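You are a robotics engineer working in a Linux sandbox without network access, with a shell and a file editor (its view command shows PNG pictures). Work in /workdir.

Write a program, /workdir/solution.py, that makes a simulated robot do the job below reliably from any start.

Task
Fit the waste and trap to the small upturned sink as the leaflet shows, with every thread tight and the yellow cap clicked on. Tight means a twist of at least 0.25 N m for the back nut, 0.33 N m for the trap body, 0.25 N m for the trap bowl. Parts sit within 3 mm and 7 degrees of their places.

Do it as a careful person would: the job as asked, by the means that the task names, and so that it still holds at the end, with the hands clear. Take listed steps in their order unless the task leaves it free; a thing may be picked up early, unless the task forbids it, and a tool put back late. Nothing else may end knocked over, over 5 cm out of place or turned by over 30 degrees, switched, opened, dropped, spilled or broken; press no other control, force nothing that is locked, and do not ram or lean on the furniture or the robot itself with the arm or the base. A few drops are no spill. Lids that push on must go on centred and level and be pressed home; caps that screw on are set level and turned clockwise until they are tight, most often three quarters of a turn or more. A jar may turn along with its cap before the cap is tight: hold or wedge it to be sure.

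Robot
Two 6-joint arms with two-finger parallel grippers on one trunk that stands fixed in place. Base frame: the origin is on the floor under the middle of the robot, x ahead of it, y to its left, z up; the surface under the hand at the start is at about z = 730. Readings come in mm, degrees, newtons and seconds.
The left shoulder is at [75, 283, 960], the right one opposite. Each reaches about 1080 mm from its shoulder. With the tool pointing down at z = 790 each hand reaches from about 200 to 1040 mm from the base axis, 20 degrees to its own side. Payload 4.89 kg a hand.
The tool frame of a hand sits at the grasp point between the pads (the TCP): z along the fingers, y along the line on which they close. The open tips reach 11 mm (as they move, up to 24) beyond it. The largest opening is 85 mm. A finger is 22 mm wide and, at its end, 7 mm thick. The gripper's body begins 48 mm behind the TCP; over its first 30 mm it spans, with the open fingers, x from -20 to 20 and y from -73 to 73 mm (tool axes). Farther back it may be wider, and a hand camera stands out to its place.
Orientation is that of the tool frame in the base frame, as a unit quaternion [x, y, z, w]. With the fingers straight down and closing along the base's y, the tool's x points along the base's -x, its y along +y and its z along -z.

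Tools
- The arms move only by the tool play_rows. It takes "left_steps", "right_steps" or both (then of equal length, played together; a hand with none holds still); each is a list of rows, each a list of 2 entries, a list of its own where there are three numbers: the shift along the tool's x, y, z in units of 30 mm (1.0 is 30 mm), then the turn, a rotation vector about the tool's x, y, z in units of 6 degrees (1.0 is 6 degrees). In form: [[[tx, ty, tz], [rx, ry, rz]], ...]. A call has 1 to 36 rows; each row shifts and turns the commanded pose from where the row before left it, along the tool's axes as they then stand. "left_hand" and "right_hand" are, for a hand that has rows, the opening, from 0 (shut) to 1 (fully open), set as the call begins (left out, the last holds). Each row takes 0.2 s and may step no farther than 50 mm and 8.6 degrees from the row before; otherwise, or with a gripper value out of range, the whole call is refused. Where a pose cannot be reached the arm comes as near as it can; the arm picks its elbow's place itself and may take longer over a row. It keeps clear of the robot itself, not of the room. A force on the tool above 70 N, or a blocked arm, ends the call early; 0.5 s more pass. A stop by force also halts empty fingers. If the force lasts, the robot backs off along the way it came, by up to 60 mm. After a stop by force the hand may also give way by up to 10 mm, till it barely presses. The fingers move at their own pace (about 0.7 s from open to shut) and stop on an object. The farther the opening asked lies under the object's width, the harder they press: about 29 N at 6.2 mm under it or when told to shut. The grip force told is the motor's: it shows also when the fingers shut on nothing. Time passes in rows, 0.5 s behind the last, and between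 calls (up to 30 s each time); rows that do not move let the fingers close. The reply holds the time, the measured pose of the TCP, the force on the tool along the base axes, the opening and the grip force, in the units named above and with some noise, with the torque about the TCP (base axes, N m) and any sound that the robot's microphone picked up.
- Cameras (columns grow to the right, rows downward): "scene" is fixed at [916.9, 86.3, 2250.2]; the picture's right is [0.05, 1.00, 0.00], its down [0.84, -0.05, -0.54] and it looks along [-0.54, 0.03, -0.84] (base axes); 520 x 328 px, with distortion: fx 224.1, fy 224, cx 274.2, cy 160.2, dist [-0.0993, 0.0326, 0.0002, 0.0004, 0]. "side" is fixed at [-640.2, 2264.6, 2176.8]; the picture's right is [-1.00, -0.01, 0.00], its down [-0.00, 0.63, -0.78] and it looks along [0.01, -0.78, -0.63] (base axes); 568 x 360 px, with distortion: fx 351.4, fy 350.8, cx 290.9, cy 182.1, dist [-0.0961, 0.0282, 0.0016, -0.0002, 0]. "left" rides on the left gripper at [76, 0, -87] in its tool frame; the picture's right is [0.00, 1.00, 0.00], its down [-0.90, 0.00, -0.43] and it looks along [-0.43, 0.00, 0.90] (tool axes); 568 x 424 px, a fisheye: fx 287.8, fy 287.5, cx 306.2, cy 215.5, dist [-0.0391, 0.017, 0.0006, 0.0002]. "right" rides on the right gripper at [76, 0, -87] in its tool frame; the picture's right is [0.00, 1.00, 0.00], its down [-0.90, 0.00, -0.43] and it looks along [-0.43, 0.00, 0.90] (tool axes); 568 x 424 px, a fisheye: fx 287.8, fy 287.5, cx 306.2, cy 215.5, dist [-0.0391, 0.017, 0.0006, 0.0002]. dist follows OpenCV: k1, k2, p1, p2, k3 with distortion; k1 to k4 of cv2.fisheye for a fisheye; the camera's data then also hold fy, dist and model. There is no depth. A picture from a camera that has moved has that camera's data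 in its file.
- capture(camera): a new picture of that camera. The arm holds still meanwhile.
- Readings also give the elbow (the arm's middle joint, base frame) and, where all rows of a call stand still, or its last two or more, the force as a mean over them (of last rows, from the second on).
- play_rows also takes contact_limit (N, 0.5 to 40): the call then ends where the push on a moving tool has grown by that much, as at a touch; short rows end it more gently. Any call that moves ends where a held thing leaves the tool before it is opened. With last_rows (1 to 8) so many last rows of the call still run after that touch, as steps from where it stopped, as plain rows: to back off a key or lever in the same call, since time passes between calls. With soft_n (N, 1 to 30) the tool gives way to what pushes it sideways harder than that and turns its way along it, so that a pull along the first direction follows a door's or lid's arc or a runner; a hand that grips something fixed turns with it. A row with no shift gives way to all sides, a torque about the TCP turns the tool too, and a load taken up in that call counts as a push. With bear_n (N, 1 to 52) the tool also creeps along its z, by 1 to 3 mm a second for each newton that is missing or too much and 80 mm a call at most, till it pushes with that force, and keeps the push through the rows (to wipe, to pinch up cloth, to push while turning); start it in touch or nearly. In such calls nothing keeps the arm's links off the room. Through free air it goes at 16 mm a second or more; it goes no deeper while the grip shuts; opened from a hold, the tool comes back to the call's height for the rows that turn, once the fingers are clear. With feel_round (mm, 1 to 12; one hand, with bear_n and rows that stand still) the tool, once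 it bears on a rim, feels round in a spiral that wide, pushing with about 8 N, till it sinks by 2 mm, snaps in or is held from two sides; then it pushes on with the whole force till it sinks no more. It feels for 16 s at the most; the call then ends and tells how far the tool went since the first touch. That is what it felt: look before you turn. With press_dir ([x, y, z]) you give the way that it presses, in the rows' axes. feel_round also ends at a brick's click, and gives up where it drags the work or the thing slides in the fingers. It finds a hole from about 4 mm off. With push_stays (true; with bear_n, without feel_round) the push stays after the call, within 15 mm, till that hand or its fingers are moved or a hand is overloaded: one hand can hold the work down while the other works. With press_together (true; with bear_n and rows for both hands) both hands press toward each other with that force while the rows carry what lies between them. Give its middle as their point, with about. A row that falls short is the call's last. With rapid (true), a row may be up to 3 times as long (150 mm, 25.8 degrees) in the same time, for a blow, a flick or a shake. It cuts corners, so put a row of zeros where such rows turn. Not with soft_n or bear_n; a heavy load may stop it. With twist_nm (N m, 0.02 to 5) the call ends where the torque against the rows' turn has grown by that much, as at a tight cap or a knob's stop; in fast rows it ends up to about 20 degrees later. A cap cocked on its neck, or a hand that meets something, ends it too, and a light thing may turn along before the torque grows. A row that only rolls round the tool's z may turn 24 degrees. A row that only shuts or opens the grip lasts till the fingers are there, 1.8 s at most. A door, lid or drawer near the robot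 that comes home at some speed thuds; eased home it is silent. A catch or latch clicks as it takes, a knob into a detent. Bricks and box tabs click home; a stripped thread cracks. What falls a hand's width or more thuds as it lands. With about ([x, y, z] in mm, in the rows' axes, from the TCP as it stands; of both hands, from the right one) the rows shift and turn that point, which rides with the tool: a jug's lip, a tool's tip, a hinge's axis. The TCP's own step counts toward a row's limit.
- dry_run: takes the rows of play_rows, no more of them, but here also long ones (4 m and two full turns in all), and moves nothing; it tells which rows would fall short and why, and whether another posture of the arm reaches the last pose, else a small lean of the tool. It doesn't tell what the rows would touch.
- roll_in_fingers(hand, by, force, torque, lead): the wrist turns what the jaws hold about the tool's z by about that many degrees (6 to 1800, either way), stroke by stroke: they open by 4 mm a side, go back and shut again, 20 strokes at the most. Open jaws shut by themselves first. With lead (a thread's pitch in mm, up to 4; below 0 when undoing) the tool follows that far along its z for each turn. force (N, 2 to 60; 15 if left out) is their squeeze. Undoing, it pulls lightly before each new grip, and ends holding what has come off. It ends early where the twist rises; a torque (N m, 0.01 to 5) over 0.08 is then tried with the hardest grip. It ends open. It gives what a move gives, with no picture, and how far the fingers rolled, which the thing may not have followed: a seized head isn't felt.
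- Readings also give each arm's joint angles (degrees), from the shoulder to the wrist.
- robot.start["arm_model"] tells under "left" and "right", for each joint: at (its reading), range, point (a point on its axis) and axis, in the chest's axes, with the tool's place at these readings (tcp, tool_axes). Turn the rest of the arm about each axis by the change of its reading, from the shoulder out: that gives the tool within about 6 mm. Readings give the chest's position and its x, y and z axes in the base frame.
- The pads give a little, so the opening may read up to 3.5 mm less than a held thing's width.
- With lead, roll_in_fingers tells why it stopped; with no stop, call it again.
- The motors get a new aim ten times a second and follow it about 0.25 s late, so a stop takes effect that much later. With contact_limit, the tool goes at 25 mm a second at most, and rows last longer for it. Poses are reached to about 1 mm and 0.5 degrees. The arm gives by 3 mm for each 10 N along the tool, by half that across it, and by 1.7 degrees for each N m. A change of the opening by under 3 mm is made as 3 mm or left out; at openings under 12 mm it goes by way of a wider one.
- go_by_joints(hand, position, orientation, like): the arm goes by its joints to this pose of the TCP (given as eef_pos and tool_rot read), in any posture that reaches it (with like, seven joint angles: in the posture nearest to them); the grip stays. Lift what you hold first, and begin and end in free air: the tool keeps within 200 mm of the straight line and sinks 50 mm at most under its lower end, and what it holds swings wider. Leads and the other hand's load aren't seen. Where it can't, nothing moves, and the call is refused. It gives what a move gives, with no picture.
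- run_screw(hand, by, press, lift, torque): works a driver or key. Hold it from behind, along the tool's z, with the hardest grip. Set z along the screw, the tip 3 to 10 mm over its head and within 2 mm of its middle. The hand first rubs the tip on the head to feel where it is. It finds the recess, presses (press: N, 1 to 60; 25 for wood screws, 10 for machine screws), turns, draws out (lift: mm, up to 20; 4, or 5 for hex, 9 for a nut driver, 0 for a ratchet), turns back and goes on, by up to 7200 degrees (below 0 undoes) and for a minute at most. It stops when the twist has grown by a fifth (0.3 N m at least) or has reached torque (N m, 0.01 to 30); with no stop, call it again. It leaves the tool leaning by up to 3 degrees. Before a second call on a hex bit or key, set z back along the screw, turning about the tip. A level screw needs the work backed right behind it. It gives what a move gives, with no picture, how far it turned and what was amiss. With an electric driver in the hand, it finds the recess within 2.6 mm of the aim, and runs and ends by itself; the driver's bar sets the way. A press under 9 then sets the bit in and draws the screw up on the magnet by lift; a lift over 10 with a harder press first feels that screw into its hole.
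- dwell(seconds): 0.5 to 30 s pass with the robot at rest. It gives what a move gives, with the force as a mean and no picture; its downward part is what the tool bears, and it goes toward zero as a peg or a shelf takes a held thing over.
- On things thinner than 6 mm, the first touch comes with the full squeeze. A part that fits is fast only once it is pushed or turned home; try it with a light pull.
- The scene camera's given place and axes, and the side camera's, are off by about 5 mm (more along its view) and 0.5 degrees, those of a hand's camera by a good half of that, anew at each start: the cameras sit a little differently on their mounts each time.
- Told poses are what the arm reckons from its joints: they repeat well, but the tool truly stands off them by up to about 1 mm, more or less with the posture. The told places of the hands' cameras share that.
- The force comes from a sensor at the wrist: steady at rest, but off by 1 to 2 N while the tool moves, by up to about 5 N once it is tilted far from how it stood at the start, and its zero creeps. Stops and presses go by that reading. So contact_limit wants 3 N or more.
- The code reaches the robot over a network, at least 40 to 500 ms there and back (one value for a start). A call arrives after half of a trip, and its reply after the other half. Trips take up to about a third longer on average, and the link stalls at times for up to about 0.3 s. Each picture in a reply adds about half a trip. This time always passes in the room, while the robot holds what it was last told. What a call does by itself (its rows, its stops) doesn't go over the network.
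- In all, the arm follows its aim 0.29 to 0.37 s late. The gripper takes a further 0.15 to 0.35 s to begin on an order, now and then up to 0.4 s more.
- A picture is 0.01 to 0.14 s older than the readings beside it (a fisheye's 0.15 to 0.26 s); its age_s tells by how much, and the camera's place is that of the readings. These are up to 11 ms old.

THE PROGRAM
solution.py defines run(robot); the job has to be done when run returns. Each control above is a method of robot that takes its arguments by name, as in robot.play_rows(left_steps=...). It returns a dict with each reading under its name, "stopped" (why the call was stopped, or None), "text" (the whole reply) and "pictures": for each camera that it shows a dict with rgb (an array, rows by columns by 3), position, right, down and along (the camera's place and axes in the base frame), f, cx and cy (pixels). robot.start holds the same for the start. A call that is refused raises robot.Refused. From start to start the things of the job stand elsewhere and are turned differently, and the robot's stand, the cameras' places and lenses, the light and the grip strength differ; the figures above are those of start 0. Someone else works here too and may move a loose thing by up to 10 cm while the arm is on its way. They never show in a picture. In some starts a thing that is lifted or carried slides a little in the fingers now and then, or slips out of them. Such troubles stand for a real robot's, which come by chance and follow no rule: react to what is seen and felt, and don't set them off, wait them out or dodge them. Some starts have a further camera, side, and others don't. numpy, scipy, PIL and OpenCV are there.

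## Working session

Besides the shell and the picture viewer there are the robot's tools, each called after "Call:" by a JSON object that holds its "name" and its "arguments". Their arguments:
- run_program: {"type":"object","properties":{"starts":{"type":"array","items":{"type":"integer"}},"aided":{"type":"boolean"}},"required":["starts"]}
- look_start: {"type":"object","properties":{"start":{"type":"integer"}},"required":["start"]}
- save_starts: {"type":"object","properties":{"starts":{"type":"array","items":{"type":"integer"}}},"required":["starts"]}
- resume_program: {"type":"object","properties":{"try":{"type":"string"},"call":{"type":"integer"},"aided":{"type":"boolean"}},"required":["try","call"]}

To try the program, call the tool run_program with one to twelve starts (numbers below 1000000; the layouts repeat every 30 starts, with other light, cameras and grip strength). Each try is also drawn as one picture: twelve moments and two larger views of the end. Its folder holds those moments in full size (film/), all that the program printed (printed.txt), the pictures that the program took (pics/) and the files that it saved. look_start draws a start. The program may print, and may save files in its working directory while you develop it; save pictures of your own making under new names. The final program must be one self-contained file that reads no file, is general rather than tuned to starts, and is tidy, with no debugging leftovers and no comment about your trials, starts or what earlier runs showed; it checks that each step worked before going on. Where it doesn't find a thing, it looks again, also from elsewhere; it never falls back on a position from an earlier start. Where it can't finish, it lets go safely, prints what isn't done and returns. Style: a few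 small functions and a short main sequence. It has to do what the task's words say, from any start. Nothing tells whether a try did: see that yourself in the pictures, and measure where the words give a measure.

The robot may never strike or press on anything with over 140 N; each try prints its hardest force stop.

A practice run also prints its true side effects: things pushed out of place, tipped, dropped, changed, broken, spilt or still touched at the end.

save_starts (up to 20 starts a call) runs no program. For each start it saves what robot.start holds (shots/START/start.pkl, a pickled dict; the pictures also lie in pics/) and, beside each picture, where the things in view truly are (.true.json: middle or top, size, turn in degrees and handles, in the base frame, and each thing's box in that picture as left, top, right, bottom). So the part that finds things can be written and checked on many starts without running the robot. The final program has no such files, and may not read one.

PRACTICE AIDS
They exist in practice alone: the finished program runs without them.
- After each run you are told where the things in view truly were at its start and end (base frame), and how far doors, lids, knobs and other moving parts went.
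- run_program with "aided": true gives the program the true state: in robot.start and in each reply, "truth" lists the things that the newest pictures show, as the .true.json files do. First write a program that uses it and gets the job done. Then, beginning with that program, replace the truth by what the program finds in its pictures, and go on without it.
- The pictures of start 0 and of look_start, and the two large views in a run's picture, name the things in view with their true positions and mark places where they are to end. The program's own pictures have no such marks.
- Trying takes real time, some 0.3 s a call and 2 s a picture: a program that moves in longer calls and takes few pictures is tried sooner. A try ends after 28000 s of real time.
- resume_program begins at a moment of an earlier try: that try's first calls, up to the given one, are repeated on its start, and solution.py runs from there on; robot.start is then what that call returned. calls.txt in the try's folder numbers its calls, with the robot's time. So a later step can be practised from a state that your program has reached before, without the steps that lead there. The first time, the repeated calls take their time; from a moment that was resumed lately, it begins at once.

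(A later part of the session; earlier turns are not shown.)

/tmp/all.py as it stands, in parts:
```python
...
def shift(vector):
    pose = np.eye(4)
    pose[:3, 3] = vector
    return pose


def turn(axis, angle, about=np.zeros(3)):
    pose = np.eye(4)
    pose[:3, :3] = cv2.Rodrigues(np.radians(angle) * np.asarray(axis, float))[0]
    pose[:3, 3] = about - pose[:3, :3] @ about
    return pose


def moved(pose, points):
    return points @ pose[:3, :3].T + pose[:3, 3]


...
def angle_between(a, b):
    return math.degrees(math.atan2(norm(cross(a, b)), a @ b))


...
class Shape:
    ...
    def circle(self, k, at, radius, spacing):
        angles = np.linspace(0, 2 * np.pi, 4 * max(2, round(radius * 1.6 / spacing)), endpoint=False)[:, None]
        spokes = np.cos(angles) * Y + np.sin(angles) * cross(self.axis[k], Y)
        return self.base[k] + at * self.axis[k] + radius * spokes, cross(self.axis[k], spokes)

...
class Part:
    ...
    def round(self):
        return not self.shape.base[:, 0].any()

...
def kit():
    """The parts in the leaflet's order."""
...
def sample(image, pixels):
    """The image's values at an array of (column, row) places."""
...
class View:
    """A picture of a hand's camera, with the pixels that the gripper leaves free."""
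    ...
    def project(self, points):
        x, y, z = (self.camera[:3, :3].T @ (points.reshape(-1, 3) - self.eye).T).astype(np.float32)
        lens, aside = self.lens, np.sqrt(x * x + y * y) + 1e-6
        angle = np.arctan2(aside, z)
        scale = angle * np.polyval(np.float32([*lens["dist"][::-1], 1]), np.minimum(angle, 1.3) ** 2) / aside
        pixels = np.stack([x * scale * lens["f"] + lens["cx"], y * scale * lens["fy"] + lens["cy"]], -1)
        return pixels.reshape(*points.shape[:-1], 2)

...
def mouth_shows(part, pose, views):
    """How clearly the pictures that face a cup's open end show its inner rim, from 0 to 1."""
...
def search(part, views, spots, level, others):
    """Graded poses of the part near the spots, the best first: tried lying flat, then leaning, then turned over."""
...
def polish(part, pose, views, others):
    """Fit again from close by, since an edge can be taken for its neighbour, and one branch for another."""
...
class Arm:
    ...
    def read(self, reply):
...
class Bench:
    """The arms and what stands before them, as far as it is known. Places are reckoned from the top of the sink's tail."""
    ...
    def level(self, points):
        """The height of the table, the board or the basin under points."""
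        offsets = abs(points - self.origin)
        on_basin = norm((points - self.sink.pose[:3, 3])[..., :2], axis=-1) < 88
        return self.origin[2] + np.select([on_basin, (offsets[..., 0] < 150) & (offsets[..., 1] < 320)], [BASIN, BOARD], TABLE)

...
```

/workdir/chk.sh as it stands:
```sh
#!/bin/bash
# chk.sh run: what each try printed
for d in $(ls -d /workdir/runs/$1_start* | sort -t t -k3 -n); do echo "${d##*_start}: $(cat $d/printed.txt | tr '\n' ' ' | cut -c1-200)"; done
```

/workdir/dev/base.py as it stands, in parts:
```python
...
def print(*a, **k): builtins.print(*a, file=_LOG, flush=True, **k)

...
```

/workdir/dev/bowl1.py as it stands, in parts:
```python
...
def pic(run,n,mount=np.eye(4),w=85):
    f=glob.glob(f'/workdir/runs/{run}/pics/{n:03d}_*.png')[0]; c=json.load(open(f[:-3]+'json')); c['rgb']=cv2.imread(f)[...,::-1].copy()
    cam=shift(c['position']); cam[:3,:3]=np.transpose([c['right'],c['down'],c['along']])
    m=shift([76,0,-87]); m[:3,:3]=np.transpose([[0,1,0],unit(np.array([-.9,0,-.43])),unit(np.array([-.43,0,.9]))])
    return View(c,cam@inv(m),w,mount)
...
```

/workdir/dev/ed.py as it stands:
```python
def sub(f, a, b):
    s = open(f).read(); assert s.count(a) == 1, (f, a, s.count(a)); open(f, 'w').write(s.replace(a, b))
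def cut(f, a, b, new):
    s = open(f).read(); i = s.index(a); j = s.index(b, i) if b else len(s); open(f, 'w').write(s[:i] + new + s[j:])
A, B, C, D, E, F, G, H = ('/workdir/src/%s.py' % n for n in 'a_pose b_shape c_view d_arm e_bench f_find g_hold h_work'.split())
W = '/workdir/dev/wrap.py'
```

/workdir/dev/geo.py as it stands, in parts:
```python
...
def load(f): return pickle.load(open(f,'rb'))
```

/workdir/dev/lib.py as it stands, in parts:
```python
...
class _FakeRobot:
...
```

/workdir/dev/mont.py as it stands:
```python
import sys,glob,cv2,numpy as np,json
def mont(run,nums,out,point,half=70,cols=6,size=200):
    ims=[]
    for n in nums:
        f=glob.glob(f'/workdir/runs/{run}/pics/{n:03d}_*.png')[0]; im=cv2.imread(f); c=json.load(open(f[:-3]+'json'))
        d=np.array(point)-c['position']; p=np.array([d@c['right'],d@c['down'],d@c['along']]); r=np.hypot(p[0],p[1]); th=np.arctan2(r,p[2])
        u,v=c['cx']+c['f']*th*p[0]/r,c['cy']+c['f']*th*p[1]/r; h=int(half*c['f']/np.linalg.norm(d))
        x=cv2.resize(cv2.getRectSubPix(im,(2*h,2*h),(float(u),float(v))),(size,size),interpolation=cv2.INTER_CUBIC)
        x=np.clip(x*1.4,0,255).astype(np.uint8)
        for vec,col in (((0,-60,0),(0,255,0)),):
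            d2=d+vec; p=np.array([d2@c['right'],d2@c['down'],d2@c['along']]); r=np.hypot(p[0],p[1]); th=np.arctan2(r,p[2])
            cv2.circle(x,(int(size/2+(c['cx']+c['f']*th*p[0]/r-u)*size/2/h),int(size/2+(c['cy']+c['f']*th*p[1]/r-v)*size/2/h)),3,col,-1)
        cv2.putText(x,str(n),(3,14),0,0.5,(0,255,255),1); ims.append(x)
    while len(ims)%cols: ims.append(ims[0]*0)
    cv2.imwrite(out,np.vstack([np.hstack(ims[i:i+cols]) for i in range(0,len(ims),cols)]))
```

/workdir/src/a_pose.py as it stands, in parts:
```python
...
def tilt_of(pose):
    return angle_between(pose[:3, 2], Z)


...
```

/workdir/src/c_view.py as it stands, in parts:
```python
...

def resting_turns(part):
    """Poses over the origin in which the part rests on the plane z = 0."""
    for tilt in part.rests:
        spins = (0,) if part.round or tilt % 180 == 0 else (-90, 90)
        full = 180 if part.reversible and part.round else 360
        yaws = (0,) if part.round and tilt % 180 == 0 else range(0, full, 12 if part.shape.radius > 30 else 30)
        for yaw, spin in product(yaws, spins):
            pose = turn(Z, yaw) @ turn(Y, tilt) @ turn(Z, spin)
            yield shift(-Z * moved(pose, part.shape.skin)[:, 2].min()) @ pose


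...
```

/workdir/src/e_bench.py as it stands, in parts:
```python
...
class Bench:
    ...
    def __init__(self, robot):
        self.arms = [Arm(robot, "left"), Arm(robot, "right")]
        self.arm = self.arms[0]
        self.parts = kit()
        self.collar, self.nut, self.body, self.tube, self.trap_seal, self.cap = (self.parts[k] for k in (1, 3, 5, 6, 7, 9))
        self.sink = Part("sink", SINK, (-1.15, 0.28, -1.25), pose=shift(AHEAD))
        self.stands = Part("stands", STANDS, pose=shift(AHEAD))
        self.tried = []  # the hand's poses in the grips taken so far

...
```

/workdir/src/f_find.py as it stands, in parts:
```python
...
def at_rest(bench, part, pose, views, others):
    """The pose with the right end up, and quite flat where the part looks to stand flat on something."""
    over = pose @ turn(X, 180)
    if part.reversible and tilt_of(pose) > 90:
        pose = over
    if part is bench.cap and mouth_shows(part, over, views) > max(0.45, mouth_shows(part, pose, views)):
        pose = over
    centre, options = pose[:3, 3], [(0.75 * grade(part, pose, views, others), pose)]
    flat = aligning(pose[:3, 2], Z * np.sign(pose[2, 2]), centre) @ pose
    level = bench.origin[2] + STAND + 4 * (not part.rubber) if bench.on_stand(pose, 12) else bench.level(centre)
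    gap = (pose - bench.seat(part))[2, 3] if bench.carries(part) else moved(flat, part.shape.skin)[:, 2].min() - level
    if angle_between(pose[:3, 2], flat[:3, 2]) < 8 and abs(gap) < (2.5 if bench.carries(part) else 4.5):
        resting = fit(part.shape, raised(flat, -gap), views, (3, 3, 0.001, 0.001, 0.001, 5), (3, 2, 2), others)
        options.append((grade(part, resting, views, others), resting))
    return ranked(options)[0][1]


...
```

View /workdir/m208b.png

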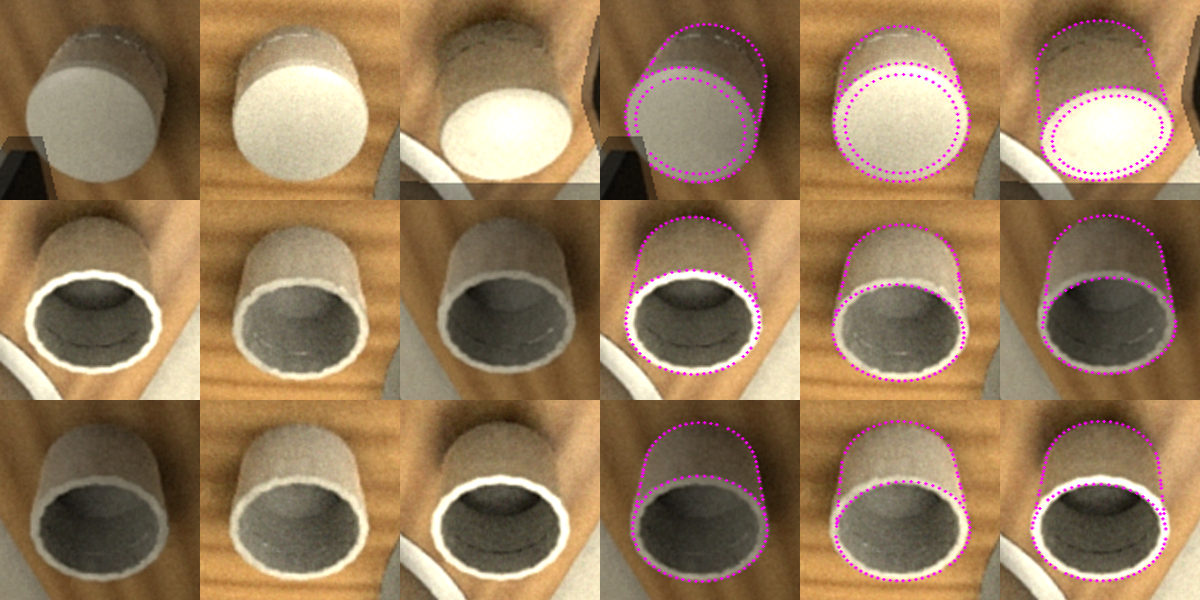

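```bash
cd /workdir/dev && cat > bowl2.py <<'E'
from lib import *
from lib import _FakeRobot
import re,os
from multiprocessing import Pool
def one(d):
    out=[]
    try: L=open(d+'/log.txt').read().splitlines()
    except Exception: return out
    ex=[(int(m.group(1)),l) for l in L for m in [re.search(r'examine trap bowl v(\d+)',l)] if m and 'NONE' not in l]
    if not ex: return out
    try: V={v['n']:v for v in load(d+'/views.pkl')}
    except Exception: return out
    for n,l in ex:
        if n+1 not in V or 'parts' not in V[n+1] or V[n+1]['parts'].get('trap bowl') is None: continue
        m=re.search(r' tt(\d+)',l)
        vs=[V[k] for k in (n-2,n-1,n) if k in V and V[k]['side']==V[n]['side']]
        out.append(dict(run=os.path.basename(d),n=n,line=l,tt=int(m.group(1)) if m else None,pose=V[n+1]['parts']['trap bowl'],
            views=[dict(lens=v['lens'],jpg=v['jpg'],pose=v['pose'],w=v['w'],mount=v['mount']) for v in vs]))
    return out
if __name__=='__main__':
    ds=sorted(os.path.dirname(f) for f in glob.glob('/workdir/runs/*/views.pkl'))
    with Pool(4) as p: R=[e for o in p.map(one,ds) for e in o]
    print(len(R),len({e['run'].split('_')[1] for e in R}),sum(e['tt'] is not None for e in R)); pickle.dump(R,open('bowls.pkl','wb'))
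E
python3 bowl2.py; cat > bowl3.py <<'E'
from lib import *
from bowl1 import pic
from multiprocessing import Pool
bowl=kit()[8]
def feats(pose,views):
    """per end facing the views"""
    out=[]
    for end in (pose,pose@turn(X,180)):
        F=[]
        for v in views:
            a=angle_between(end[:3,3]-24*end[:3,2]-v.eye,end[:3,2])
            if a<65:
                rings=np.array([bowl.shape.circle(0,0,1,0.2)[0]*(r,r,1) for r in (6,12,17,22.5,24,25.5,27)])
                px=v.project(moved(end,rings)); ok=(sample(v.free,px)>0.9).all(0); B=sample(v.colours,px)[...,0][:,ok]
                if ok.sum()>10: F.append((a,np.median(B[3:].max(0)-B[2]),np.median(abs(B[4:6].mean(0)-B[2])),B[:3].std(),mouth_shows(bowl,end,[v])))
        out.append(np.array(F).reshape(-1,5))
    return out
def one(e):
    vs=[View(dict(v['lens'],rgb=cv2.imdecode(v['jpg'],-1)),v['pose'],v['w'],v['mount']) for v in e['views']]
    return feats(e['pose'],vs)
if __name__=='__main__':
    R=load('bowls.pkl')
    with Pool(4) as p: F=p.map(one,R)
    pickle.dump(F,open('bowlf.pkl','wb'))
    for name,k in (('open',0),('closed',1)):
        A=np.array([f[k].mean(0) for f in F if len(f[k])]); print(name,len(A))
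        for j,n in enumerate(('ang','rim-in','absd','std','mouth')): print('  ',n,np.percentile(A[:,j],[0,1,3,10,50,90,97,99,100]))
E
python3 bowl3.py
```

```text
327 99 209
open 0Traceback (most recent call last):
  File "/workdir/dev/bowl3.py", line 27, in <module>
    for j,n in enumerate(('ang','rim-in','absd','std','mouth')): print('  ',n,np.percentile(A[:,j],[0,1,3,10,50,90,97,99,100]))
                                                                                            ~^^^^^
IndexError: too many indices for array: array is 1-dimensional, but 2 were indexed
```

```bash
cd /workdir/dev && python3 - <<'E'
from lib import *
R=load('bowls.pkl'); F=load('bowlf.pkl')
print(sum(len(f[0])>0 for f in F),sum(len(f[1])>0 for f in F))
import collections
print(collections.Counter((int(round(tilt_of(e['pose'])/30)*30)) for e in R))
e=R[-1]; print(e['line'],e['pose'][:3,3],[v['pose'][:3,3] for v in e['views']])
E
grep -n "def angle_between" -A4 ../src/a_pose.py
```

```text
0 327
Counter({0: 319, 30: 8})
[711 890] examine trap bowl v145 0.64 (-0.1,-2.1,69.0) t0 mis(0.9,0.0,0.0,0.0) [569.73  33.02 950.9 ] [array([ 589.07,  -23.06, 1045.65]), array([ 508.97,   32.84, 1045.55]), array([ 590.47,   89.94, 1045.35])]
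59:def angle_between(a, b):
60-    return math.degrees(math.atan2(norm(cross(a, b)), a @ b))
61-
62-
63-def aligning(a, b, about=np.zeros(3)):
```

```bash
cd /workdir/dev && python3 - <<'E'
from lib import *
from lib import _FakeRobot
from bowl1 import pic
from bowl3 import feats,bowl
R=load('bowls.pkl'); F=load('bowlf.pkl')
A=np.array([f[1].mean(0) for f in F])
for j,n in enumerate(('ang','rim-in','absd','std','mouth')): print('  ',n,np.percentile(A[:,j],[0,10,50,90,97,99,100]))
for i in np.argsort(-A[:,1])[:5]: print(R[i]['run'],R[i]['line'][:90],A[i])
mount,sink=load('m208.pkl'); b=Bench(_FakeRobot()); b.sink.pose=b.stands.pose=sink
for ns in ((604,606,608),(624,626,628),(645,647,649),(787,789,791),(940,942,944),(1093,1095,1097)):
    vs=[pic('102_start208',n,mount) for n in ns]; p=(vs[1].hand@shift((-60,0,95)))[:3,3]
    q=search(bowl,vs,[np.r_[p[:2],b.level(p)]],b.level,[b.sink])[0][1]; s,q=polish(bowl,q,vs,[b.sink])
    print(ns,'%.2f t%.0f'%(s,tilt_of(q)),[f.mean(0) if len(f) else None for f in feats(q,vs)])
E
```

```text
   ang [32.16 38.05 40.61 42.27 42.94 43.61 44.53]
   rim-in [-0.03 -0.02 -0.    0.01  0.02  0.02  0.04]
   absd [0.01 0.04 0.04 0.05 0.06 0.07 0.07]
   std [0.02 0.04 0.05 0.06 0.09 0.1  0.1 ]
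   mouth [0.04 0.09 0.12 0.17 0.19 0.21 0.23]
063_start77 [587 1132] examine trap bowl v126 0.63 (-2.6,4.8,68.2) t1 err(0.4,0.0,-0.5) tt0 mis(0.7,-0 [44.53  0.04  0.05  0.07  0.16]
066_start91 [610 1225] examine trap bowl v136 0.62 (-1.0,2.8,69.0) t0 err(0.4,-0.1,0.1) tt0 mis(0.8,-0 [40.68  0.03  0.05  0.08  0.16]
063_start60 [743 1346] examine trap bowl v188 0.59 (-1.3,0.2,68.5) t1 err(1.0,1.3,-0.2) tt0 mis(0.8,-0 [43.03  0.03  0.04  0.07  0.11]
069_start119 [573 1118] examine trap bowl v139 0.52 (160.9,-280.8,-120.7) t19 err(-1.1,0.7,0.5) tt18  [41.07  0.02  0.03  0.04  0.13]
069_start119 [711 1281] examine trap bowl v152 0.65 (0.8,1.3,69.0) t0 err(-0.2,0.8,0.1) tt0 mis(0.7,-0. [42.48  0.02  0.05  0.07  0.12]
(604, 606, 608) 0.43 t179 [array([36.93,  0.  ,  0.04,  0.06,  0.14]), None]
(624, 626, 628) 0.58 t91 [None, array([59.06,  0.15,  0.12,  0.28,  0.31])]
(645, 647, 649) 0.49 t3 [None, array([41.23,  0.79,  0.62,  0.17,  0.41])]
(787, 789, 791) 0.48 t3 [None, array([40.99,  0.84,  0.72,  0.17,  0.46])]
(940, 942, 944) 0.47 t3 [None, array([41.12,  0.81,  0.67,  0.17,  0.45])]
(1093, 1095, 1097) 0.46 t3 [None, array([40.85,  0.81,  0.68,  0.17,  0.44])]
```

```bash
cd /workdir/dev && python3 - <<'E'
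from ed import *
sub('../src/c_view.py' if not H.startswith('/') else '/workdir/src/c_view.py','''def resting_turns(part):''','''def rim_contrast(part, pose, views):
    """How far a cup's rim differs in brightness from what it rings, in the pictures that face its open end; NaN if none do."""
    circles = [part.shape.circle(0, 0, share * part.shape.outer[0], 5 * share)[0] for share in (0.6, 0.82, 0.87, 0.92, 0.97)]
    contrasts = []
    for view in views:
        if angle_between(pose[:3, 3] - view.eye, pose[:3, 2]) < 55:
            pixels = view.project(moved(pose, np.array(circles)))
            middle, *rim = sample(view.colours, pixels)[:, (sample(view.free, pixels) > 0.9).all(0), 0]
            contrasts += list(abs(np.max(rim, axis=0) - middle))
    return np.median(contrasts) if len(contrasts) > 15 else np.nan


def resting_turns(part):''')
sub('../src/f_find.py' if not H.startswith('/') else '/workdir/src/f_find.py','''    centre, options = pose[:3, 3], [(0.75''','''    if part is bench.bowl and (rim_contrast(part, over, views) > 0.25 or rim_contrast(part, pose, views) < 0.08):
        pose = over
    centre, options = pose[:3, 3], [(0.75''')
sub('../src/e_bench.py' if not H.startswith('/') else '/workdir/src/e_bench.py','''self.collar, self.nut, self.body, self.tube, self.trap_seal, self.cap = (self.parts[k] for k in (1, 3, 5, 6, 7, 9))''','''_, self.collar, _, self.nut, _, self.body, self.tube, self.trap_seal, self.bowl, self.cap = self.parts''')
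E
cat > bowl4.py <<'E'
from lib import *
from lib import _FakeRobot
from bowl1 import pic
from multiprocessing import Pool
bowl=kit()[8]
def one(e):
    vs=[View(dict(v['lens'],rgb=cv2.imdecode(v['jpg'],-1)),v['pose'],v['w'],v['mount']) for v in e['views']]
    rng=np.random.default_rng(e['n']); off=shift(rng.normal(0,1.5,3))
    return [rim_contrast(bowl,p,vs) for p in (e['pose'],e['pose']@turn(X,180),off@e['pose']@turn(X,180))]
if __name__=='__main__':
    with Pool(4) as p: A=np.array(p.map(one,load('bowls.pkl')))
    print(np.isnan(A).sum(0),np.nanpercentile(A[:,1:],[0,50,90,99,100],axis=0).T)
    mount,sink=load('m208.pkl'); b=Bench(_FakeRobot()); b.sink.pose=b.stands.pose=sink
    for ns in ((604,606,608),(624,626,628),(645,647,649),(787,789,791),(940,942,944),(1093,1095,1097)):
        vs=[pic('102_start208',n,mount) for n in ns]; p=(vs[1].hand@shift((-60,0,95)))[:3,3]
        q=search(b.bowl,vs,[np.r_[p[:2],b.level(p)]],b.level,[b.sink])[0][1]; s,q=polish(b.bowl,q,vs,[b.sink]); b.bowl.pose=q
        r=at_rest(b,b.bowl,q,vs,[b.sink])
        print(ns,'%.2f t%.0f -> t%.0f'%(s,tilt_of(q),tilt_of(r)),r[:3,3],'%.2f %.2f'%(rim_contrast(bowl,q,vs),rim_contrast(bowl,q@turn(X,180),vs)))
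E
python3 bowl4.py
```

```text
[327   0   0] [[0.01 0.03 0.04 0.04 0.05]
 [0.01 0.03 0.04 0.05 0.07]]
(604, 606, 608) 0.43 t179 -> t0 [ 398.3 -141.3  763.4] 0.03 nan
(624, 626, 628) 0.58 t91 -> t91 [ 382.63 -144.31  768.04] nan 0.13
(645, 647, 649) 0.49 t3 -> t177 [ 382.09 -145.25  766.55] nan 0.79
(787, 789, 791) 0.48 t3 -> t177 [ 382.53 -143.34  766.72] nan 0.90
(940, 942, 944) 0.47 t3 -> t177 [ 382.54 -143.82  766.56] nan 0.83
(1093, 1095, 1097) 0.46 t3 -> t177 [ 382.82 -142.89  766.76] nan 0.81
```

```bash
cd /workdir && cat src/*.py > solution.py && python3 -c "import ast;ast.parse(open('solution.py').read())" && wc solution.py && awk 'length>140' solution.py | wc -l && grep -c "_log\|pickle\|truth" solution.py; cp solution.py final_103.py
```

```text
 1581 10485 78882 solution.py
0
0
```

Call:
{"name": "run_program", "arguments": {"starts": [208,211,212,213,214,215,216,217,218,219,220,221], "aided": false}}

```text
start 208: the program ran to its end; ended at 1410 s after 663 calls; force stops 0; side effects: none; picture: runs/103_start208/film.png
truly, at the start (base frame, mm): rubber washer middle [370.0, 220.0, 751.0], turned -90.0 degrees; overflow collar middle [492.0, 235.0, 751.0], turned 17.0 degrees; rubber washer middle [370.0, 305.0, 751.0], turned -90.0 degrees; tail seal middle [614.0, 206.0, 745.0], turned 27.0 degrees; dip tube middle [444.0, -337.0, 744.0], turned 176.0 degrees; trap seal middle [570.0, -150.0, 751.0], turned -90.0 degrees; back nut middle [515.0, 392.0, 737.0], turned 33.0 degrees; trap body middle [337.0, -276.0, 766.0], turned 120.0 degrees; trap bowl middle [440.0, -152.0, 764.0], turned 162.0 degrees; blanking cap middle [436.0, -245.0, 749.0], turned 31.0 degrees; small upturned sink middle [470.0, 35.0, 811.0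], turned -90.0 degrees; palm brush middle [680.0, 775.0, 774.0], turned 90.0 degrees; wooden parts board middle [470.0, 35.0, 742.0], turned -90.0 degrees; waste leaflet middle [803.0, 59.0, 863.0], turned -100.0 degrees
truly, at the end (base frame, mm): rubber washer middle [472.0, 36.0, 820.0], turned -91.0 degrees; overflow collar middle [472.0, 20.0, 834.0], turned -89.0 degrees; rubber washer middle [471.0, 37.0, 847.0], turned -49.0 degrees; tail seal middle [472.0, 36.0, 880.0], turned 30.0 degrees; dip tube middle [471.0, 37.0, 925.0], turned 154.0 degrees; trap seal middle [471.0, 37.0, 924.0], turned -47.0 degrees; back nut middle [472.0, 36.0, 857.0], turned -125.0 degrees; trap body middle [471.0, 40.0, 903.0], turned -87.0 degrees; trap bowl middle [472.0, 36.0, 951.0], turned -9.0 degrees; blanking cap middle [469.0, 94.0, 930.0], turned -26.0 degrees

start 211: the program ran to its end; ended at 1767 s after 698 calls; force stops 0; side effects: none; picture: runs/103_start211/film.png
truly, at the start (base frame, mm): rubber washer middle [520.0, 220.0, 751.0], turned -90.0 degrees; overflow collar middle [631.0, 220.0, 751.0], turned 0.0 degrees; rubber washer middle [520.0, 305.0, 751.0], turned -90.0 degrees; tail seal middle [765.0, 231.0, 745.0], turned 100.0 degrees; dip tube middle [753.0, -237.0, 775.0], turned -111.0 degrees; trap seal middle [720.0, -150.0, 751.0], turned -90.0 degrees; back nut middle [563.0, 396.0, 737.0], turned 13.0 degrees; trap body middle [475.0, -263.0, 766.0], turned -90.0 degrees; trap bowl middle [644.0, -234.0, 764.0], turned 175.0 degrees; blanking cap middle [570.0, -283.0, 749.0], turned 148.0 degrees; small upturned sink middle [620.0, 35.0, 811.0], turned -90.0 degrees; wooden parts board middle [620.0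, 35.0, 742.0], turned -90.0 degrees
truly, at the end (base frame, mm): rubber washer middle [621.0, 35.0, 847.0], turned 2.0 degrees; overflow collar middle [621.0, 19.0, 834.0], turned -93.0 degrees; rubber washer middle [621.0, 35.0, 820.0], turned -73.0 degrees; tail seal middle [622.0, 35.0, 880.0], turned 99.0 degrees; dip tube middle [621.0, 36.0, 925.0], turned -112.0 degrees; trap seal middle [621.0, 35.0, 924.0], turned 106.0 degrees; back nut middle [621.0, 35.0, 857.0], turned -166.0 degrees; trap body middle [621.0, 39.0, 903.0], turned -92.0 degrees; trap bowl middle [621.0, 35.0, 951.0], turned 6.0 degrees; blanking cap middle [623.0, 93.0, 930.0], turned -153.0 degrees

start 212: the program ran to its end; ended at 1388 s after 637 calls; force stops 0; side effects: none; picture: runs/103_start212/film.png
truly, at the start (base frame, mm): rubber washer middle [370.0, 120.0, 751.0], turned -90.0 degrees; overflow collar middle [481.0, 120.0, 751.0], turned 0.0 degrees; rubber washer middle [370.0, 205.0, 751.0], turned -90.0 degrees; tail seal middle [571.0, 120.0, 745.0], turned -2.0 degrees; dip tube middle [352.0, -436.0, 744.0], turned -180.0 degrees; trap seal middle [570.0, -250.0, 751.0], turned -90.0 degrees; back nut middle [489.0, 283.0, 742.0], turned -28.0 degrees; trap body middle [370.0, -290.0, 773.0], turned -90.0 degrees; trap bowl middle [475.0, -250.0, 764.0], turned -90.0 degrees; blanking cap middle [511.0, -402.0, 739.0], turned -90.0 degrees; small upturned sink middle [470.0, -65.0, 811.0], turned -90.0 degrees; waste leaflet middle [798.0, -100.0, 863.0], turned -73.0 degrees; wooden parts board middle [470.0, -65.0, 742.0], turned -90.0 degrees
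truly, at the end (base frame, mm): rubber washer middle [472.0, -64.0, 820.0], turned -48.0 degrees; overflow collar middle [473.0, -80.0, 834.0], turned -91.0 degrees; rubber washer middle [472.0, -64.0, 847.0], turned -19.0 degrees; tail seal middle [473.0, -63.0, 880.0], turned -5.0 degrees; dip tube middle [472.0, -64.0, 925.0], turned -112.0 degrees; trap seal middle [472.0, -64.0, 924.0], turned 114.0 degrees; back nut middle [473.0, -64.0, 857.0], turned -8.0 degrees; trap body middle [473.0, -61.0, 903.0], turned -91.0 degrees; trap bowl middle [473.0, -64.0, 951.0], turned 84.0 degrees; blanking cap middle [474.0, -6.0, 930.0], turned -121.0 degrees

start 213: the program ran to its end; ended at 1422 s after 671 calls; force stops 0; side effects: none; picture: runs/103_start213/film.png
truly, at the start (base frame, mm): rubber washer middle [470.0, 120.0, 751.0], turned -90.0 degrees; overflow collar middle [591.0, 138.0, 751.0], turned -88.0 degrees; rubber washer middle [470.0, 205.0, 751.0], turned -90.0 degrees; tail seal middle [661.0, 114.0, 745.0], turned 43.0 degrees; dip tube middle [752.0, -140.0, 754.0], turned -20.0 degrees; trap seal middle [670.0, -250.0, 751.0], turned -90.0 degrees; back nut middle [633.0, 251.0, 747.0], turned 26.0 degrees; trap body middle [457.0, -271.0, 767.0], turned -180.0 degrees; trap bowl middle [571.0, -371.0, 764.0], turned 11.0 degrees; blanking cap middle [637.0, -384.0, 749.0], turned -8.0 degrees; small upturned sink middle [570.0, -65.0, 811.0], turned -90.0 degrees; wooden parts board middle [570.0, -65.0, 742.0], turned -90.0 degrees; waste leaflet middle [876.0, -148.0, 863.0], turned -94.0 degrees
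truly, at the end (base frame, mm): rubber washer middle [567.0, -62.0, 847.0], turned -77.0 degrees; overflow collar middle [568.0, -78.0, 834.0], turned -89.0 degrees; rubber washer middle [568.0, -63.0, 820.0], turned -74.0 degrees; tail seal middle [567.0, -62.0, 880.0], turned 38.0 degrees; dip tube middle [568.0, -62.0, 925.0], turned 33.0 degrees; trap seal middle [568.0, -62.0, 924.0], turned -92.0 degrees; back nut middle [568.0, -62.0, 857.0], turned 152.0 degrees; trap body middle [567.0, -59.0, 903.0], turned -88.0 degrees; trap bowl middle [568.0, -62.0, 951.0], turned -175.0 degrees; blanking cap middle [565.0, -4.0, 930.0], turned -61.0 degrees

start 214: the program ran to its end; ended at 1559 s after 719 calls; force stops 0; side effects: none; picture: runs/103_start214/film.png
truly, at the start (base frame, mm): rubber washer middle [320.0, 220.0, 751.0], turned -90.0 degrees; overflow collar middle [431.0, 220.0, 751.0], turned 0.0 degrees; rubber washer middle [320.0, 305.0, 751.0], turned -90.0 degrees; tail seal middle [528.0, 232.0, 745.0], turned 86.0 degrees; dip tube middle [541.0, -279.0, 775.0], turned -2.0 degrees; trap seal middle [520.0, -150.0, 751.0], turned -90.0 degrees; back nut middle [454.0, 341.0, 747.0], turned 73.0 degrees; trap body middle [400.0, -286.0, 766.0], turned 102.0 degrees; trap bowl middle [262.0, -186.0, 762.0], turned -13.0 degrees; blanking cap middle [467.0, -320.0, 739.0], turned -170.0 degrees; small upturned sink middle [420.0, 35.0, 811.0], turned -90.0 degrees; wooden parts board middle [420.0, 35.0, 742.0], turned -90.0 degrees; waste leaflet middle [747.0, 27.0, 863.0], turned -106.0 degrees
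truly, at the end (base frame, mm): rubber washer middle [418.0, 37.0, 820.0], turned -63.0 degrees; overflow collar middle [419.0, 22.0, 834.0], turned -91.0 degrees; rubber washer middle [418.0, 37.0, 847.0], turned -154.0 degrees; tail seal middle [418.0, 37.0, 880.0], turned 89.0 degrees; dip tube middle [418.0, 38.0, 925.0], turned -3.0 degrees; trap seal middle [419.0, 37.0, 924.0], turned 89.0 degrees; back nut middle [418.0, 37.0, 857.0], turned -164.0 degrees; trap body middle [418.0, 41.0, 903.0], turned -90.0 degrees; trap bowl middle [418.0, 37.0, 951.0], turned 174.0 degrees; blanking cap middle [419.0, 95.0, 930.0], turned -120.0 degrees

start 215: the program ran to its end; ended at 1435 s after 641 calls; force stops 0; side effects: none; picture: runs/103_start215/film.png
truly, at the start (base frame, mm): rubber washer middle [420.0, 170.0, 751.0], turned -90.0 degrees; overflow collar middle [531.0, 170.0, 751.0], turned 0.0 degrees; rubber washer middle [420.0, 255.0, 751.0], turned -90.0 degrees; tail seal middle [652.0, 171.0, 745.0], turned -56.0 degrees; dip tube middle [667.0, -293.0, 775.0], turned 40.0 degrees; trap seal middle [620.0, -200.0, 751.0], turned -90.0 degrees; back nut middle [533.0, 312.0, 745.0], turned -14.0 degrees; trap body middle [437.0, -367.0, 760.0], turned 4.0 degrees; trap bowl middle [626.0, -369.0, 754.0], turned 129.0 degrees; blanking cap middle [534.0, -259.0, 749.0], turned 96.0 degrees; small upturned sink middle [520.0, -15.0, 811.0], turned -90.0 degrees; wooden parts board middle [520.0, -15.0, 742.0], turned -90.0 degrees
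truly, at the end (base frame, mm): rubber washer middle [523.0, -12.0, 820.0], turned -76.0 degrees; overflow collar middle [523.0, -29.0, 834.0], turned -89.0 degrees; rubber washer middle [522.0, -13.0, 847.0], turned -152.0 degrees; tail seal middle [523.0, -13.0, 880.0], turned -58.0 degrees; dip tube middle [522.0, -13.0, 925.0], turned 42.0 degrees; trap seal middle [522.0, -13.0, 924.0], turned -125.0 degrees; back nut middle [523.0, -12.0, 857.0], turned 27.0 degrees; trap body middle [523.0, -9.0, 903.0], turned -90.0 degrees; trap bowl middle [523.0, -12.0, 951.0], turned -38.0 degrees; blanking cap middle [523.0, 46.0, 930.0], turned 154.0 degrees

start 216: the program ran to its end; ended at 1463 s after 669 calls; force stops 0; side effects: none; picture: runs/103_start216/film.png
truly, at the start (base frame, mm): rubber washer middle [470.0, 220.0, 751.0], turned -90.0 degrees; overflow collar middle [581.0, 220.0, 751.0], turned 0.0 degrees; rubber washer middle [470.0, 305.0, 751.0], turned -90.0 degrees; tail seal middle [702.0, 259.0, 745.0], turned 7.0 degrees; dip tube middle [594.0, -280.0, 775.0], turned 3.0 degrees; trap seal middle [670.0, -150.0, 751.0], turned -90.0 degrees; back nut middle [662.0, 350.0, 747.0], turned 166.0 degrees; trap body middle [460.0, -188.0, 767.0], turned -157.0 degrees; trap bowl middle [556.0, -170.0, 764.0], turned 0.0 degrees; blanking cap middle [643.0, -308.0, 739.0], turned -36.0 degrees; small upturned sink middle [570.0, 35.0, 811.0], turned -90.0 degrees; wooden parts board middle [570.0, 35.0, 742.0], turned -90.0 degrees; waste leaflet middle [856.0, -25.0, 863.0], turned -91.0 degrees
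truly, at the end (base frame, mm): rubber washer middle [573.0, 48.0, 847.0], turned -148.0 degrees; overflow collar middle [572.0, 32.0, 834.0], turned -93.0 degrees; rubber washer middle [574.0, 48.0, 820.0], turned -119.0 degrees; tail seal middle [573.0, 48.0, 880.0], turned -2.0 degrees; dip tube middle [573.0, 48.0, 925.0], turned 2.0 degrees; trap seal middle [572.0, 48.0, 924.0], turned 133.0 degrees; back nut middle [573.0, 48.0, 857.0], turned -79.0 degrees; trap body middle [573.0, 51.0, 903.0], turned -91.0 degrees; trap bowl middle [573.0, 48.0, 951.0], turned -172.0 degrees; blanking cap middle [574.0, 106.0, 930.0], turned -63.0 degrees

start 217: the program ran to its end; ended at 1576 s after 718 calls; force stops 0; side effects: none; picture: runs/103_start217/film.png
truly, at the start (base frame, mm): rubber washer middle [370.0, 220.0, 751.0], turned -90.0 degrees; overflow collar middle [484.0, 220.0, 751.0], turned -159.0 degrees; rubber washer middle [370.0, 305.0, 751.0], turned -90.0 degrees; tail seal middle [616.0, 256.0, 745.0], turned -115.0 degrees; dip tube middle [656.0, -245.0, 744.0], turned -97.0 degrees; trap seal middle [570.0, -150.0, 751.0], turned -90.0 degrees; back nut middle [515.0, 341.0, 747.0], turned -13.0 degrees; trap body middle [347.0, -183.0, 767.0], turned 61.0 degrees; trap bowl middle [475.0, -150.0, 764.0], turned -90.0 degrees; blanking cap middle [448.0, -323.0, 739.0], turned 90.0 degrees; small upturned sink middle [470.0, 35.0, 811.0], turned -90.0 degrees; waste leaflet middle [778.0, 6.0, 863.0], turned -89.0 degrees; wooden parts board middle [470.0, 35.0, 742.0], turned -90.0 degrees
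truly, at the end (base frame, mm): rubber washer middle [464.0, 43.0, 847.0], turned -95.0 degrees; overflow collar middle [464.0, 27.0, 834.0], turned -91.0 degrees; rubber washer middle [464.0, 43.0, 820.0], turned -109.0 degrees; tail seal middle [463.0, 42.0, 880.0], turned -121.0 degrees; dip tube middle [463.0, 43.0, 925.0], turned -121.0 degrees; trap seal middle [463.0, 43.0, 924.0], turned 152.0 degrees; back nut middle [464.0, 43.0, 857.0], turned 98.0 degrees; trap body middle [464.0, 47.0, 903.0], turned -91.0 degrees; trap bowl middle [464.0, 43.0, 951.0], turned 98.0 degrees; blanking cap middle [464.0, 101.0, 930.0], turned 120.0 degrees

start 218: the program ran to its end; ended at 1390 s after 675 calls; force stops 0; side effects: none; picture: runs/103_start218/film.png
truly, at the start (base frame, mm): rubber washer middle [520.0, 220.0, 751.0], turned -90.0 degrees; overflow collar middle [625.0, 265.0, 751.0], turned 164.0 degrees; rubber washer middle [520.0, 305.0, 751.0], turned -90.0 degrees; tail seal middle [739.0, 224.0, 745.0], turned -113.0 degrees; dip tube middle [710.0, -275.0, 775.0], turned -23.0 degrees; trap seal middle [720.0, -150.0, 751.0], turned -90.0 degrees; back nut middle [639.0, 358.0, 746.0], turned -176.0 degrees; trap body middle [455.0, -257.0, 763.0], turned 69.0 degrees; trap bowl middle [650.0, -284.0, 764.0], turned 2.0 degrees; blanking cap middle [655.0, -205.0, 749.0], turned -103.0 degrees; small upturned sink middle [620.0, 35.0, 811.0], turned -90.0 degrees; wooden parts board middle [620.0, 35.0, 742.0], turned -90.0 degrees; waste leaflet middle [945.0, 26.0, 863.0], turned -92.0 degrees
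truly, at the end (base frame, mm): rubber washer middle [622.0, 38.0, 847.0], turned -94.0 degrees; overflow collar middle [622.0, 23.0, 834.0], turned -91.0 degrees; rubber washer middle [621.0, 38.0, 820.0], turned -92.0 degrees; tail seal middle [622.0, 39.0, 880.0], turned -119.0 degrees; dip tube middle [622.0, 39.0, 925.0], turned -23.0 degrees; trap seal middle [621.0, 38.0, 924.0], turned 106.0 degrees; back nut middle [622.0, 38.0, 857.0], turned -37.0 degrees; trap body middle [622.0, 42.0, 903.0], turned -90.0 degrees; trap bowl middle [622.0, 38.0, 951.0], turned -170.0 degrees; blanking cap middle [622.0, 96.0, 930.0], turned -162.0 degrees

start 219: the program ran to its end; ended at 1474 s after 677 calls; force stops 0; side effects: none; picture: runs/103_start219/film.png
truly, at the start (base frame, mm): rubber washer middle [370.0, 120.0, 751.0], turned -90.0 degrees; overflow collar middle [522.0, 153.0, 751.0], turned 114.0 degrees; rubber washer middle [370.0, 205.0, 751.0], turned -90.0 degrees; tail seal middle [625.0, 136.0, 743.0], turned 104.0 degrees; dip tube middle [658.0, -113.0, 744.0], turned -90.0 degrees; trap seal middle [570.0, -250.0, 751.0], turned -90.0 degrees; back nut middle [508.0, 245.0, 747.0], turned -91.0 degrees; trap body middle [399.0, -264.0, 767.0], turned -38.0 degrees; trap bowl middle [597.0, -408.0, 759.0], turned 137.0 degrees; blanking cap middle [522.0, -409.0, 739.0], turned -78.0 degrees; small upturned sink middle [470.0, -65.0, 811.0], turned -90.0 degrees; wooden parts board middle [470.0, -65.0, 742.0], turned -90.0 degrees; waste leaflet middle [794.0, -24.0, 863.0], turned -88.0 degrees
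truly, at the end (base frame, mm): rubber washer middle [473.0, -62.0, 820.0], turned -93.0 degrees; overflow collar middle [474.0, -79.0, 834.0], turned -89.0 degrees; rubber washer middle [473.0, -63.0, 847.0], turned -4.0 degrees; tail seal middle [473.0, -62.0, 880.0], turned 89.0 degrees; dip tube middle [473.0, -62.0, 925.0], turned -95.0 degrees; trap seal middle [473.0, -63.0, 924.0], turned -109.0 degrees; back nut middle [473.0, -63.0, 857.0], turned 21.0 degrees; trap body middle [473.0, -59.0, 903.0], turned -90.0 degrees; trap bowl middle [473.0, -63.0, 951.0], turned -141.0 degrees; blanking cap middle [473.0, -5.0, 930.0], turned 148.0 degrees

start 220: the program ran to its end; ended at 2349 s after 1072 calls; force stops 0; side effects: none; picture: runs/103_start220/film.png
truly, at the start (base frame, mm): rubber washer middle [520.0, 220.0, 751.0], turned -90.0 degrees; overflow collar middle [659.0, 242.0, 751.0], turned 32.0 degrees; rubber washer middle [520.0, 305.0, 751.0], turned -90.0 degrees; tail seal middle [747.0, 215.0, 745.0], turned 154.0 degrees; dip tube middle [805.0, -359.0, 744.0], turned -106.0 degrees; trap seal middle [720.0, -150.0, 751.0], turned -90.0 degrees; back nut middle [609.0, 359.0, 746.0], turned -166.0 degrees; trap body middle [505.0, -254.0, 767.0], turned 144.0 degrees; trap bowl middle [642.0, -310.0, 759.0], turned -102.0 degrees; blanking cap middle [599.0, -166.0, 749.0], turned -77.0 degrees; small upturned sink middle [620.0, 35.0, 811.0], turned -90.0 degrees; wooden parts board middle [620.0, 35.0, 742.0], turned -90.0 degrees
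truly, at the end (base frame, mm): rubber washer middle [630.0, 43.0, 820.0], turned -65.0 degrees; overflow collar middle [629.0, 26.0, 834.0], turned -92.0 degrees; rubber washer middle [629.0, 42.0, 847.0], turned 39.0 degrees; tail seal middle [630.0, 42.0, 880.0], turned 142.0 degrees; dip tube middle [629.0, 42.0, 925.0], turned 178.0 degrees; trap seal middle [629.0, 43.0, 924.0], turned 65.0 degrees; back nut middle [629.0, 43.0, 857.0], turned 42.0 degrees; trap body middle [630.0, 46.0, 903.0], turned -92.0 degrees; trap bowl middle [629.0, 43.0, 951.0], turned -3.0 degrees; blanking cap middle [632.0, 101.0, 930.0], turned -21.0 degrees

start 221: the program ran to its end; ended at 1444 s after 644 calls; force stops 0; side effects: none; picture: runs/103_start221/film.png
truly, at the start (base frame, mm): rubber washer middle [320.0, 70.0, 751.0], turned -90.0 degrees; overflow collar middle [431.0, 70.0, 751.0], turned 0.0 degrees; rubber washer middle [320.0, 155.0, 751.0], turned -90.0 degrees; tail seal middle [567.0, 50.0, 745.0], turned 115.0 degrees; dip tube middle [552.0, -394.0, 775.0], turned 59.0 degrees; trap seal middle [520.0, -300.0, 751.0], turned -90.0 degrees; back nut middle [447.0, 163.0, 747.0], turned 38.0 degrees; trap body middle [320.0, -340.0, 773.0], turned -90.0 degrees; trap bowl middle [428.0, -466.0, 754.0], turned 8.0 degrees; blanking cap middle [393.0, -368.0, 749.0], turned -65.0 degrees; waste leaflet middle [714.0, -139.0, 863.0], turned -87.0 degrees; small upturned sink middle [420.0, -115.0, 811.0], turned -90.0 degrees; wooden parts board middle [420.0, -115.0, 742.0], turned -90.0 degrees
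truly, at the end (base frame, mm): rubber washer middle [419.0, -117.0, 820.0], turned -112.0 degrees; overflow collar middle [420.0, -132.0, 834.0], turned -90.0 degrees; rubber washer middle [420.0, -117.0, 847.0], turned 145.0 degrees; tail seal middle [419.0, -117.0, 880.0], turned 116.0 degrees; dip tube middle [419.0, -116.0, 925.0], turned 58.0 degrees; trap seal middle [419.0, -117.0, 924.0], turned 108.0 degrees; back nut middle [419.0, -116.0, 857.0], turned 150.0 degrees; trap body middle [420.0, -113.0, 903.0], turned -93.0 degrees; trap bowl middle [419.0, -116.0, 951.0], turned 163.0 degrees; blanking cap middle [422.0, -58.0, 930.0], turned -5.0 degrees
```

```bash
cd /workdir && ./chk.sh 103
```

```text
208: 
211: 
212: 
213: 
214: 
215: 
216: 
217: 
218: 
219: 
220: 
221: 
```

```bash
cd /workdir && cmp solution.py final_103.py && echo same; ls runs/103_start220/pics | grep png | awk -F_ '{printf "%s%s\n", $1, substr($2,1,1)}' | sort -n | tr '\n' ' '; cd dev; python3 - <<'E'
import glob,cv2,numpy as np
from mont import mont
P={208:(472,36),211:(621,35),212:(473,-64),213:(568,-62),214:(418,37),215:(523,-12),216:(573,48),217:(464,43),218:(622,38),219:(473,-63),220:(629,43),221:(419,-116)}
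ims=[]
for s,p in P.items():
    ns=sorted(int(f.split('/')[-1].split('_')[0]) for f in glob.glob(f'/workdir/runs/103_start{s}/pics/*.png'))
    mont(f'103_start{s}',[ns[-2]],'/tmp/x.png',(p[0],p[1]+12,905),half=95,cols=1,size=200); x=cv2.imread('/tmp/x.png'); x[:18,:45]=0; cv2.putText(x,str(s),(3,14),0,0.5,(0,255,255),1); ims.append(x)
cv2.imwrite('/workdir/m103.png',np.vstack([np.hstack(ims[:6]),np.hstack(ims[6:])]))
E
```

```text
same
000l 000r 000s 000s 004l 008l 010l 013l 015l 018l 020l 023l 025l 028l 030l 033l 035l 038l 042r 045r 047r 050r 052r 055r 058r 060r 063r 065r 068r 070r 073r 075r 078r 080r 083r 085r 088r 092l 094l 097l 101l 108l 119l 122l 124l 126l 128l 131l 136l 142l 154l 157l 159l 161l 163l 166l 170l 177l 187l 190l 192l 194l 196l 198l 203l 210l 228l 230l 232l 295l 298l 300l 302l 304l 306l 310l 322l 324l 326l 330r 332r 334r 338r 344r 351r 353r 355r 359r 366r 418r 420r 423r 425r 427r 429r 431r 433r 435r 440r 446r 475r 477r 479r 481r 483r 485r 487r 489r 492r 496r 504r 506r 508r 510r 512r 515r 517r 519r 521r 525r 534r 536r 538r 541r 543r 545r 547r 549r 551r 553r 555r 558r 560r 562r 564r 568r 574r 610r 612r 614r 684r 686r 688r 742r 744r 746r 750r 757r 774r 777r 779r 851r 853r 855r 858r 860r 862r 866r 872r 878r 880r 882r 886r 892r 898r 900r 902r 907r 913r 920r 922r 924r 926r 928r 930r 934r 942r 944r 946r 950r 962r 964r 966r 971r 973r 975r 980r 982r 984r 994r 996r 998r 1000r 1002r 1004r 1006r 1008r 1010r 1014r 1020r 1037r 1039r 1041r 1102r 1104r 1106r 1108r 1110r 1112r 1116r 1122r 1131r 1133r 1135r 
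```

View /workdir/m103.png

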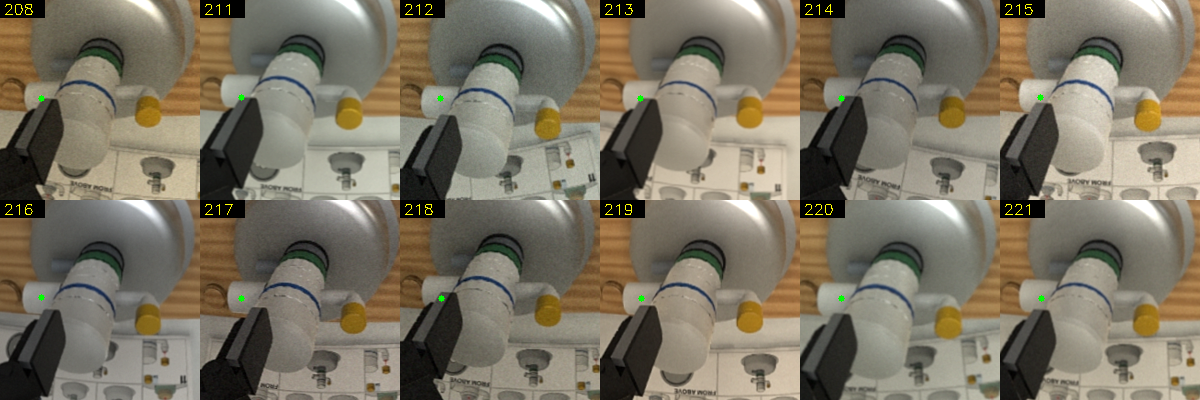

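```bash
cd /workdir && python3 - <<E
import cv2,numpy as np
ns=('359','366','420','427','440','446','477','485','496','506','525','536','543','562','574','612','686','744','757','777','853')
a=[cv2.resize(cv2.imread(f'/workdir/runs/103_start220/pics/{n}_right.png')[60:400,130:470],(170,170),interpolation=cv2.INTER_AREA) for n in ns]
a=[np.clip(x*1.2,0,255).astype(np.uint8) for x in a]
for x,n in zip(a,ns): cv2.putText(x,n,(3,16),0,0.5,(0,255,255),2)
cv2.imwrite('/workdir/m220.png',np.vstack([np.hstack(a[i:i+7]) for i in (0,7,14)]))
E
```

```text
(no output)
```

View /workdir/m220.png

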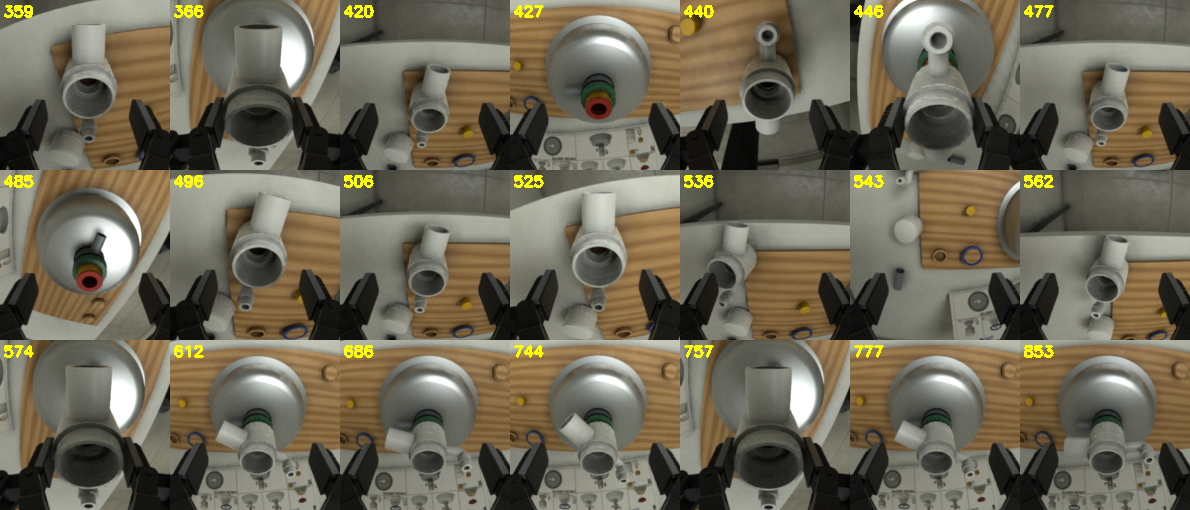

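```bash
cd /workdir && cmp solution.py runs/103_start221/solution.py && echo "identical to tested"; sed -n 1,22p solution.py; grep -nE "open\(|pickle|truth|start [0-9]|TODO|debug|imwrite" solution.py; grep -n "print(" solution.py; python3 - <<'E'
import ast,re
s=open('/workdir/solution.py').read(); t=ast.parse(s)
names=[n.name for n in ast.walk(t) if isinstance(n,(ast.FunctionDef,ast.ClassDef))]
print('unused:',[n for n in names if len(re.findall(r'\b'+n+r'\b',s))<2 and not n.startswith('__')])
E
```

```text
identical to tested
"""Fit the waste and the bottle trap to the upturned sink, in the order of the leaflet.

Lengths are in mm and angles in degrees. A pose is a 4 x 4 matrix in the base frame.
"""
import math
from contextlib import suppress
from dataclasses import dataclass, replace
from functools import lru_cache
from itertools import product

import cv2
import numpy as np
from numpy.linalg import inv, norm
from scipy.spatial.transform import Rotation

X, Y, Z = np.eye(3)
DOWN = np.diag([-1.0, 1.0, -1.0, 1.0])


class Trouble(Exception):
    """A step did not go as meant and has to be looked at afresh."""

1575:                print("The %s is tight, but not quite in its place." % before.name)
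1577:                print("The overflow collar does not point the right way.")
1579:        print("Not fitted: %s (%s)." % (", ".join(dict.fromkeys(part.name for part in waiting)), error))
unused: []
```

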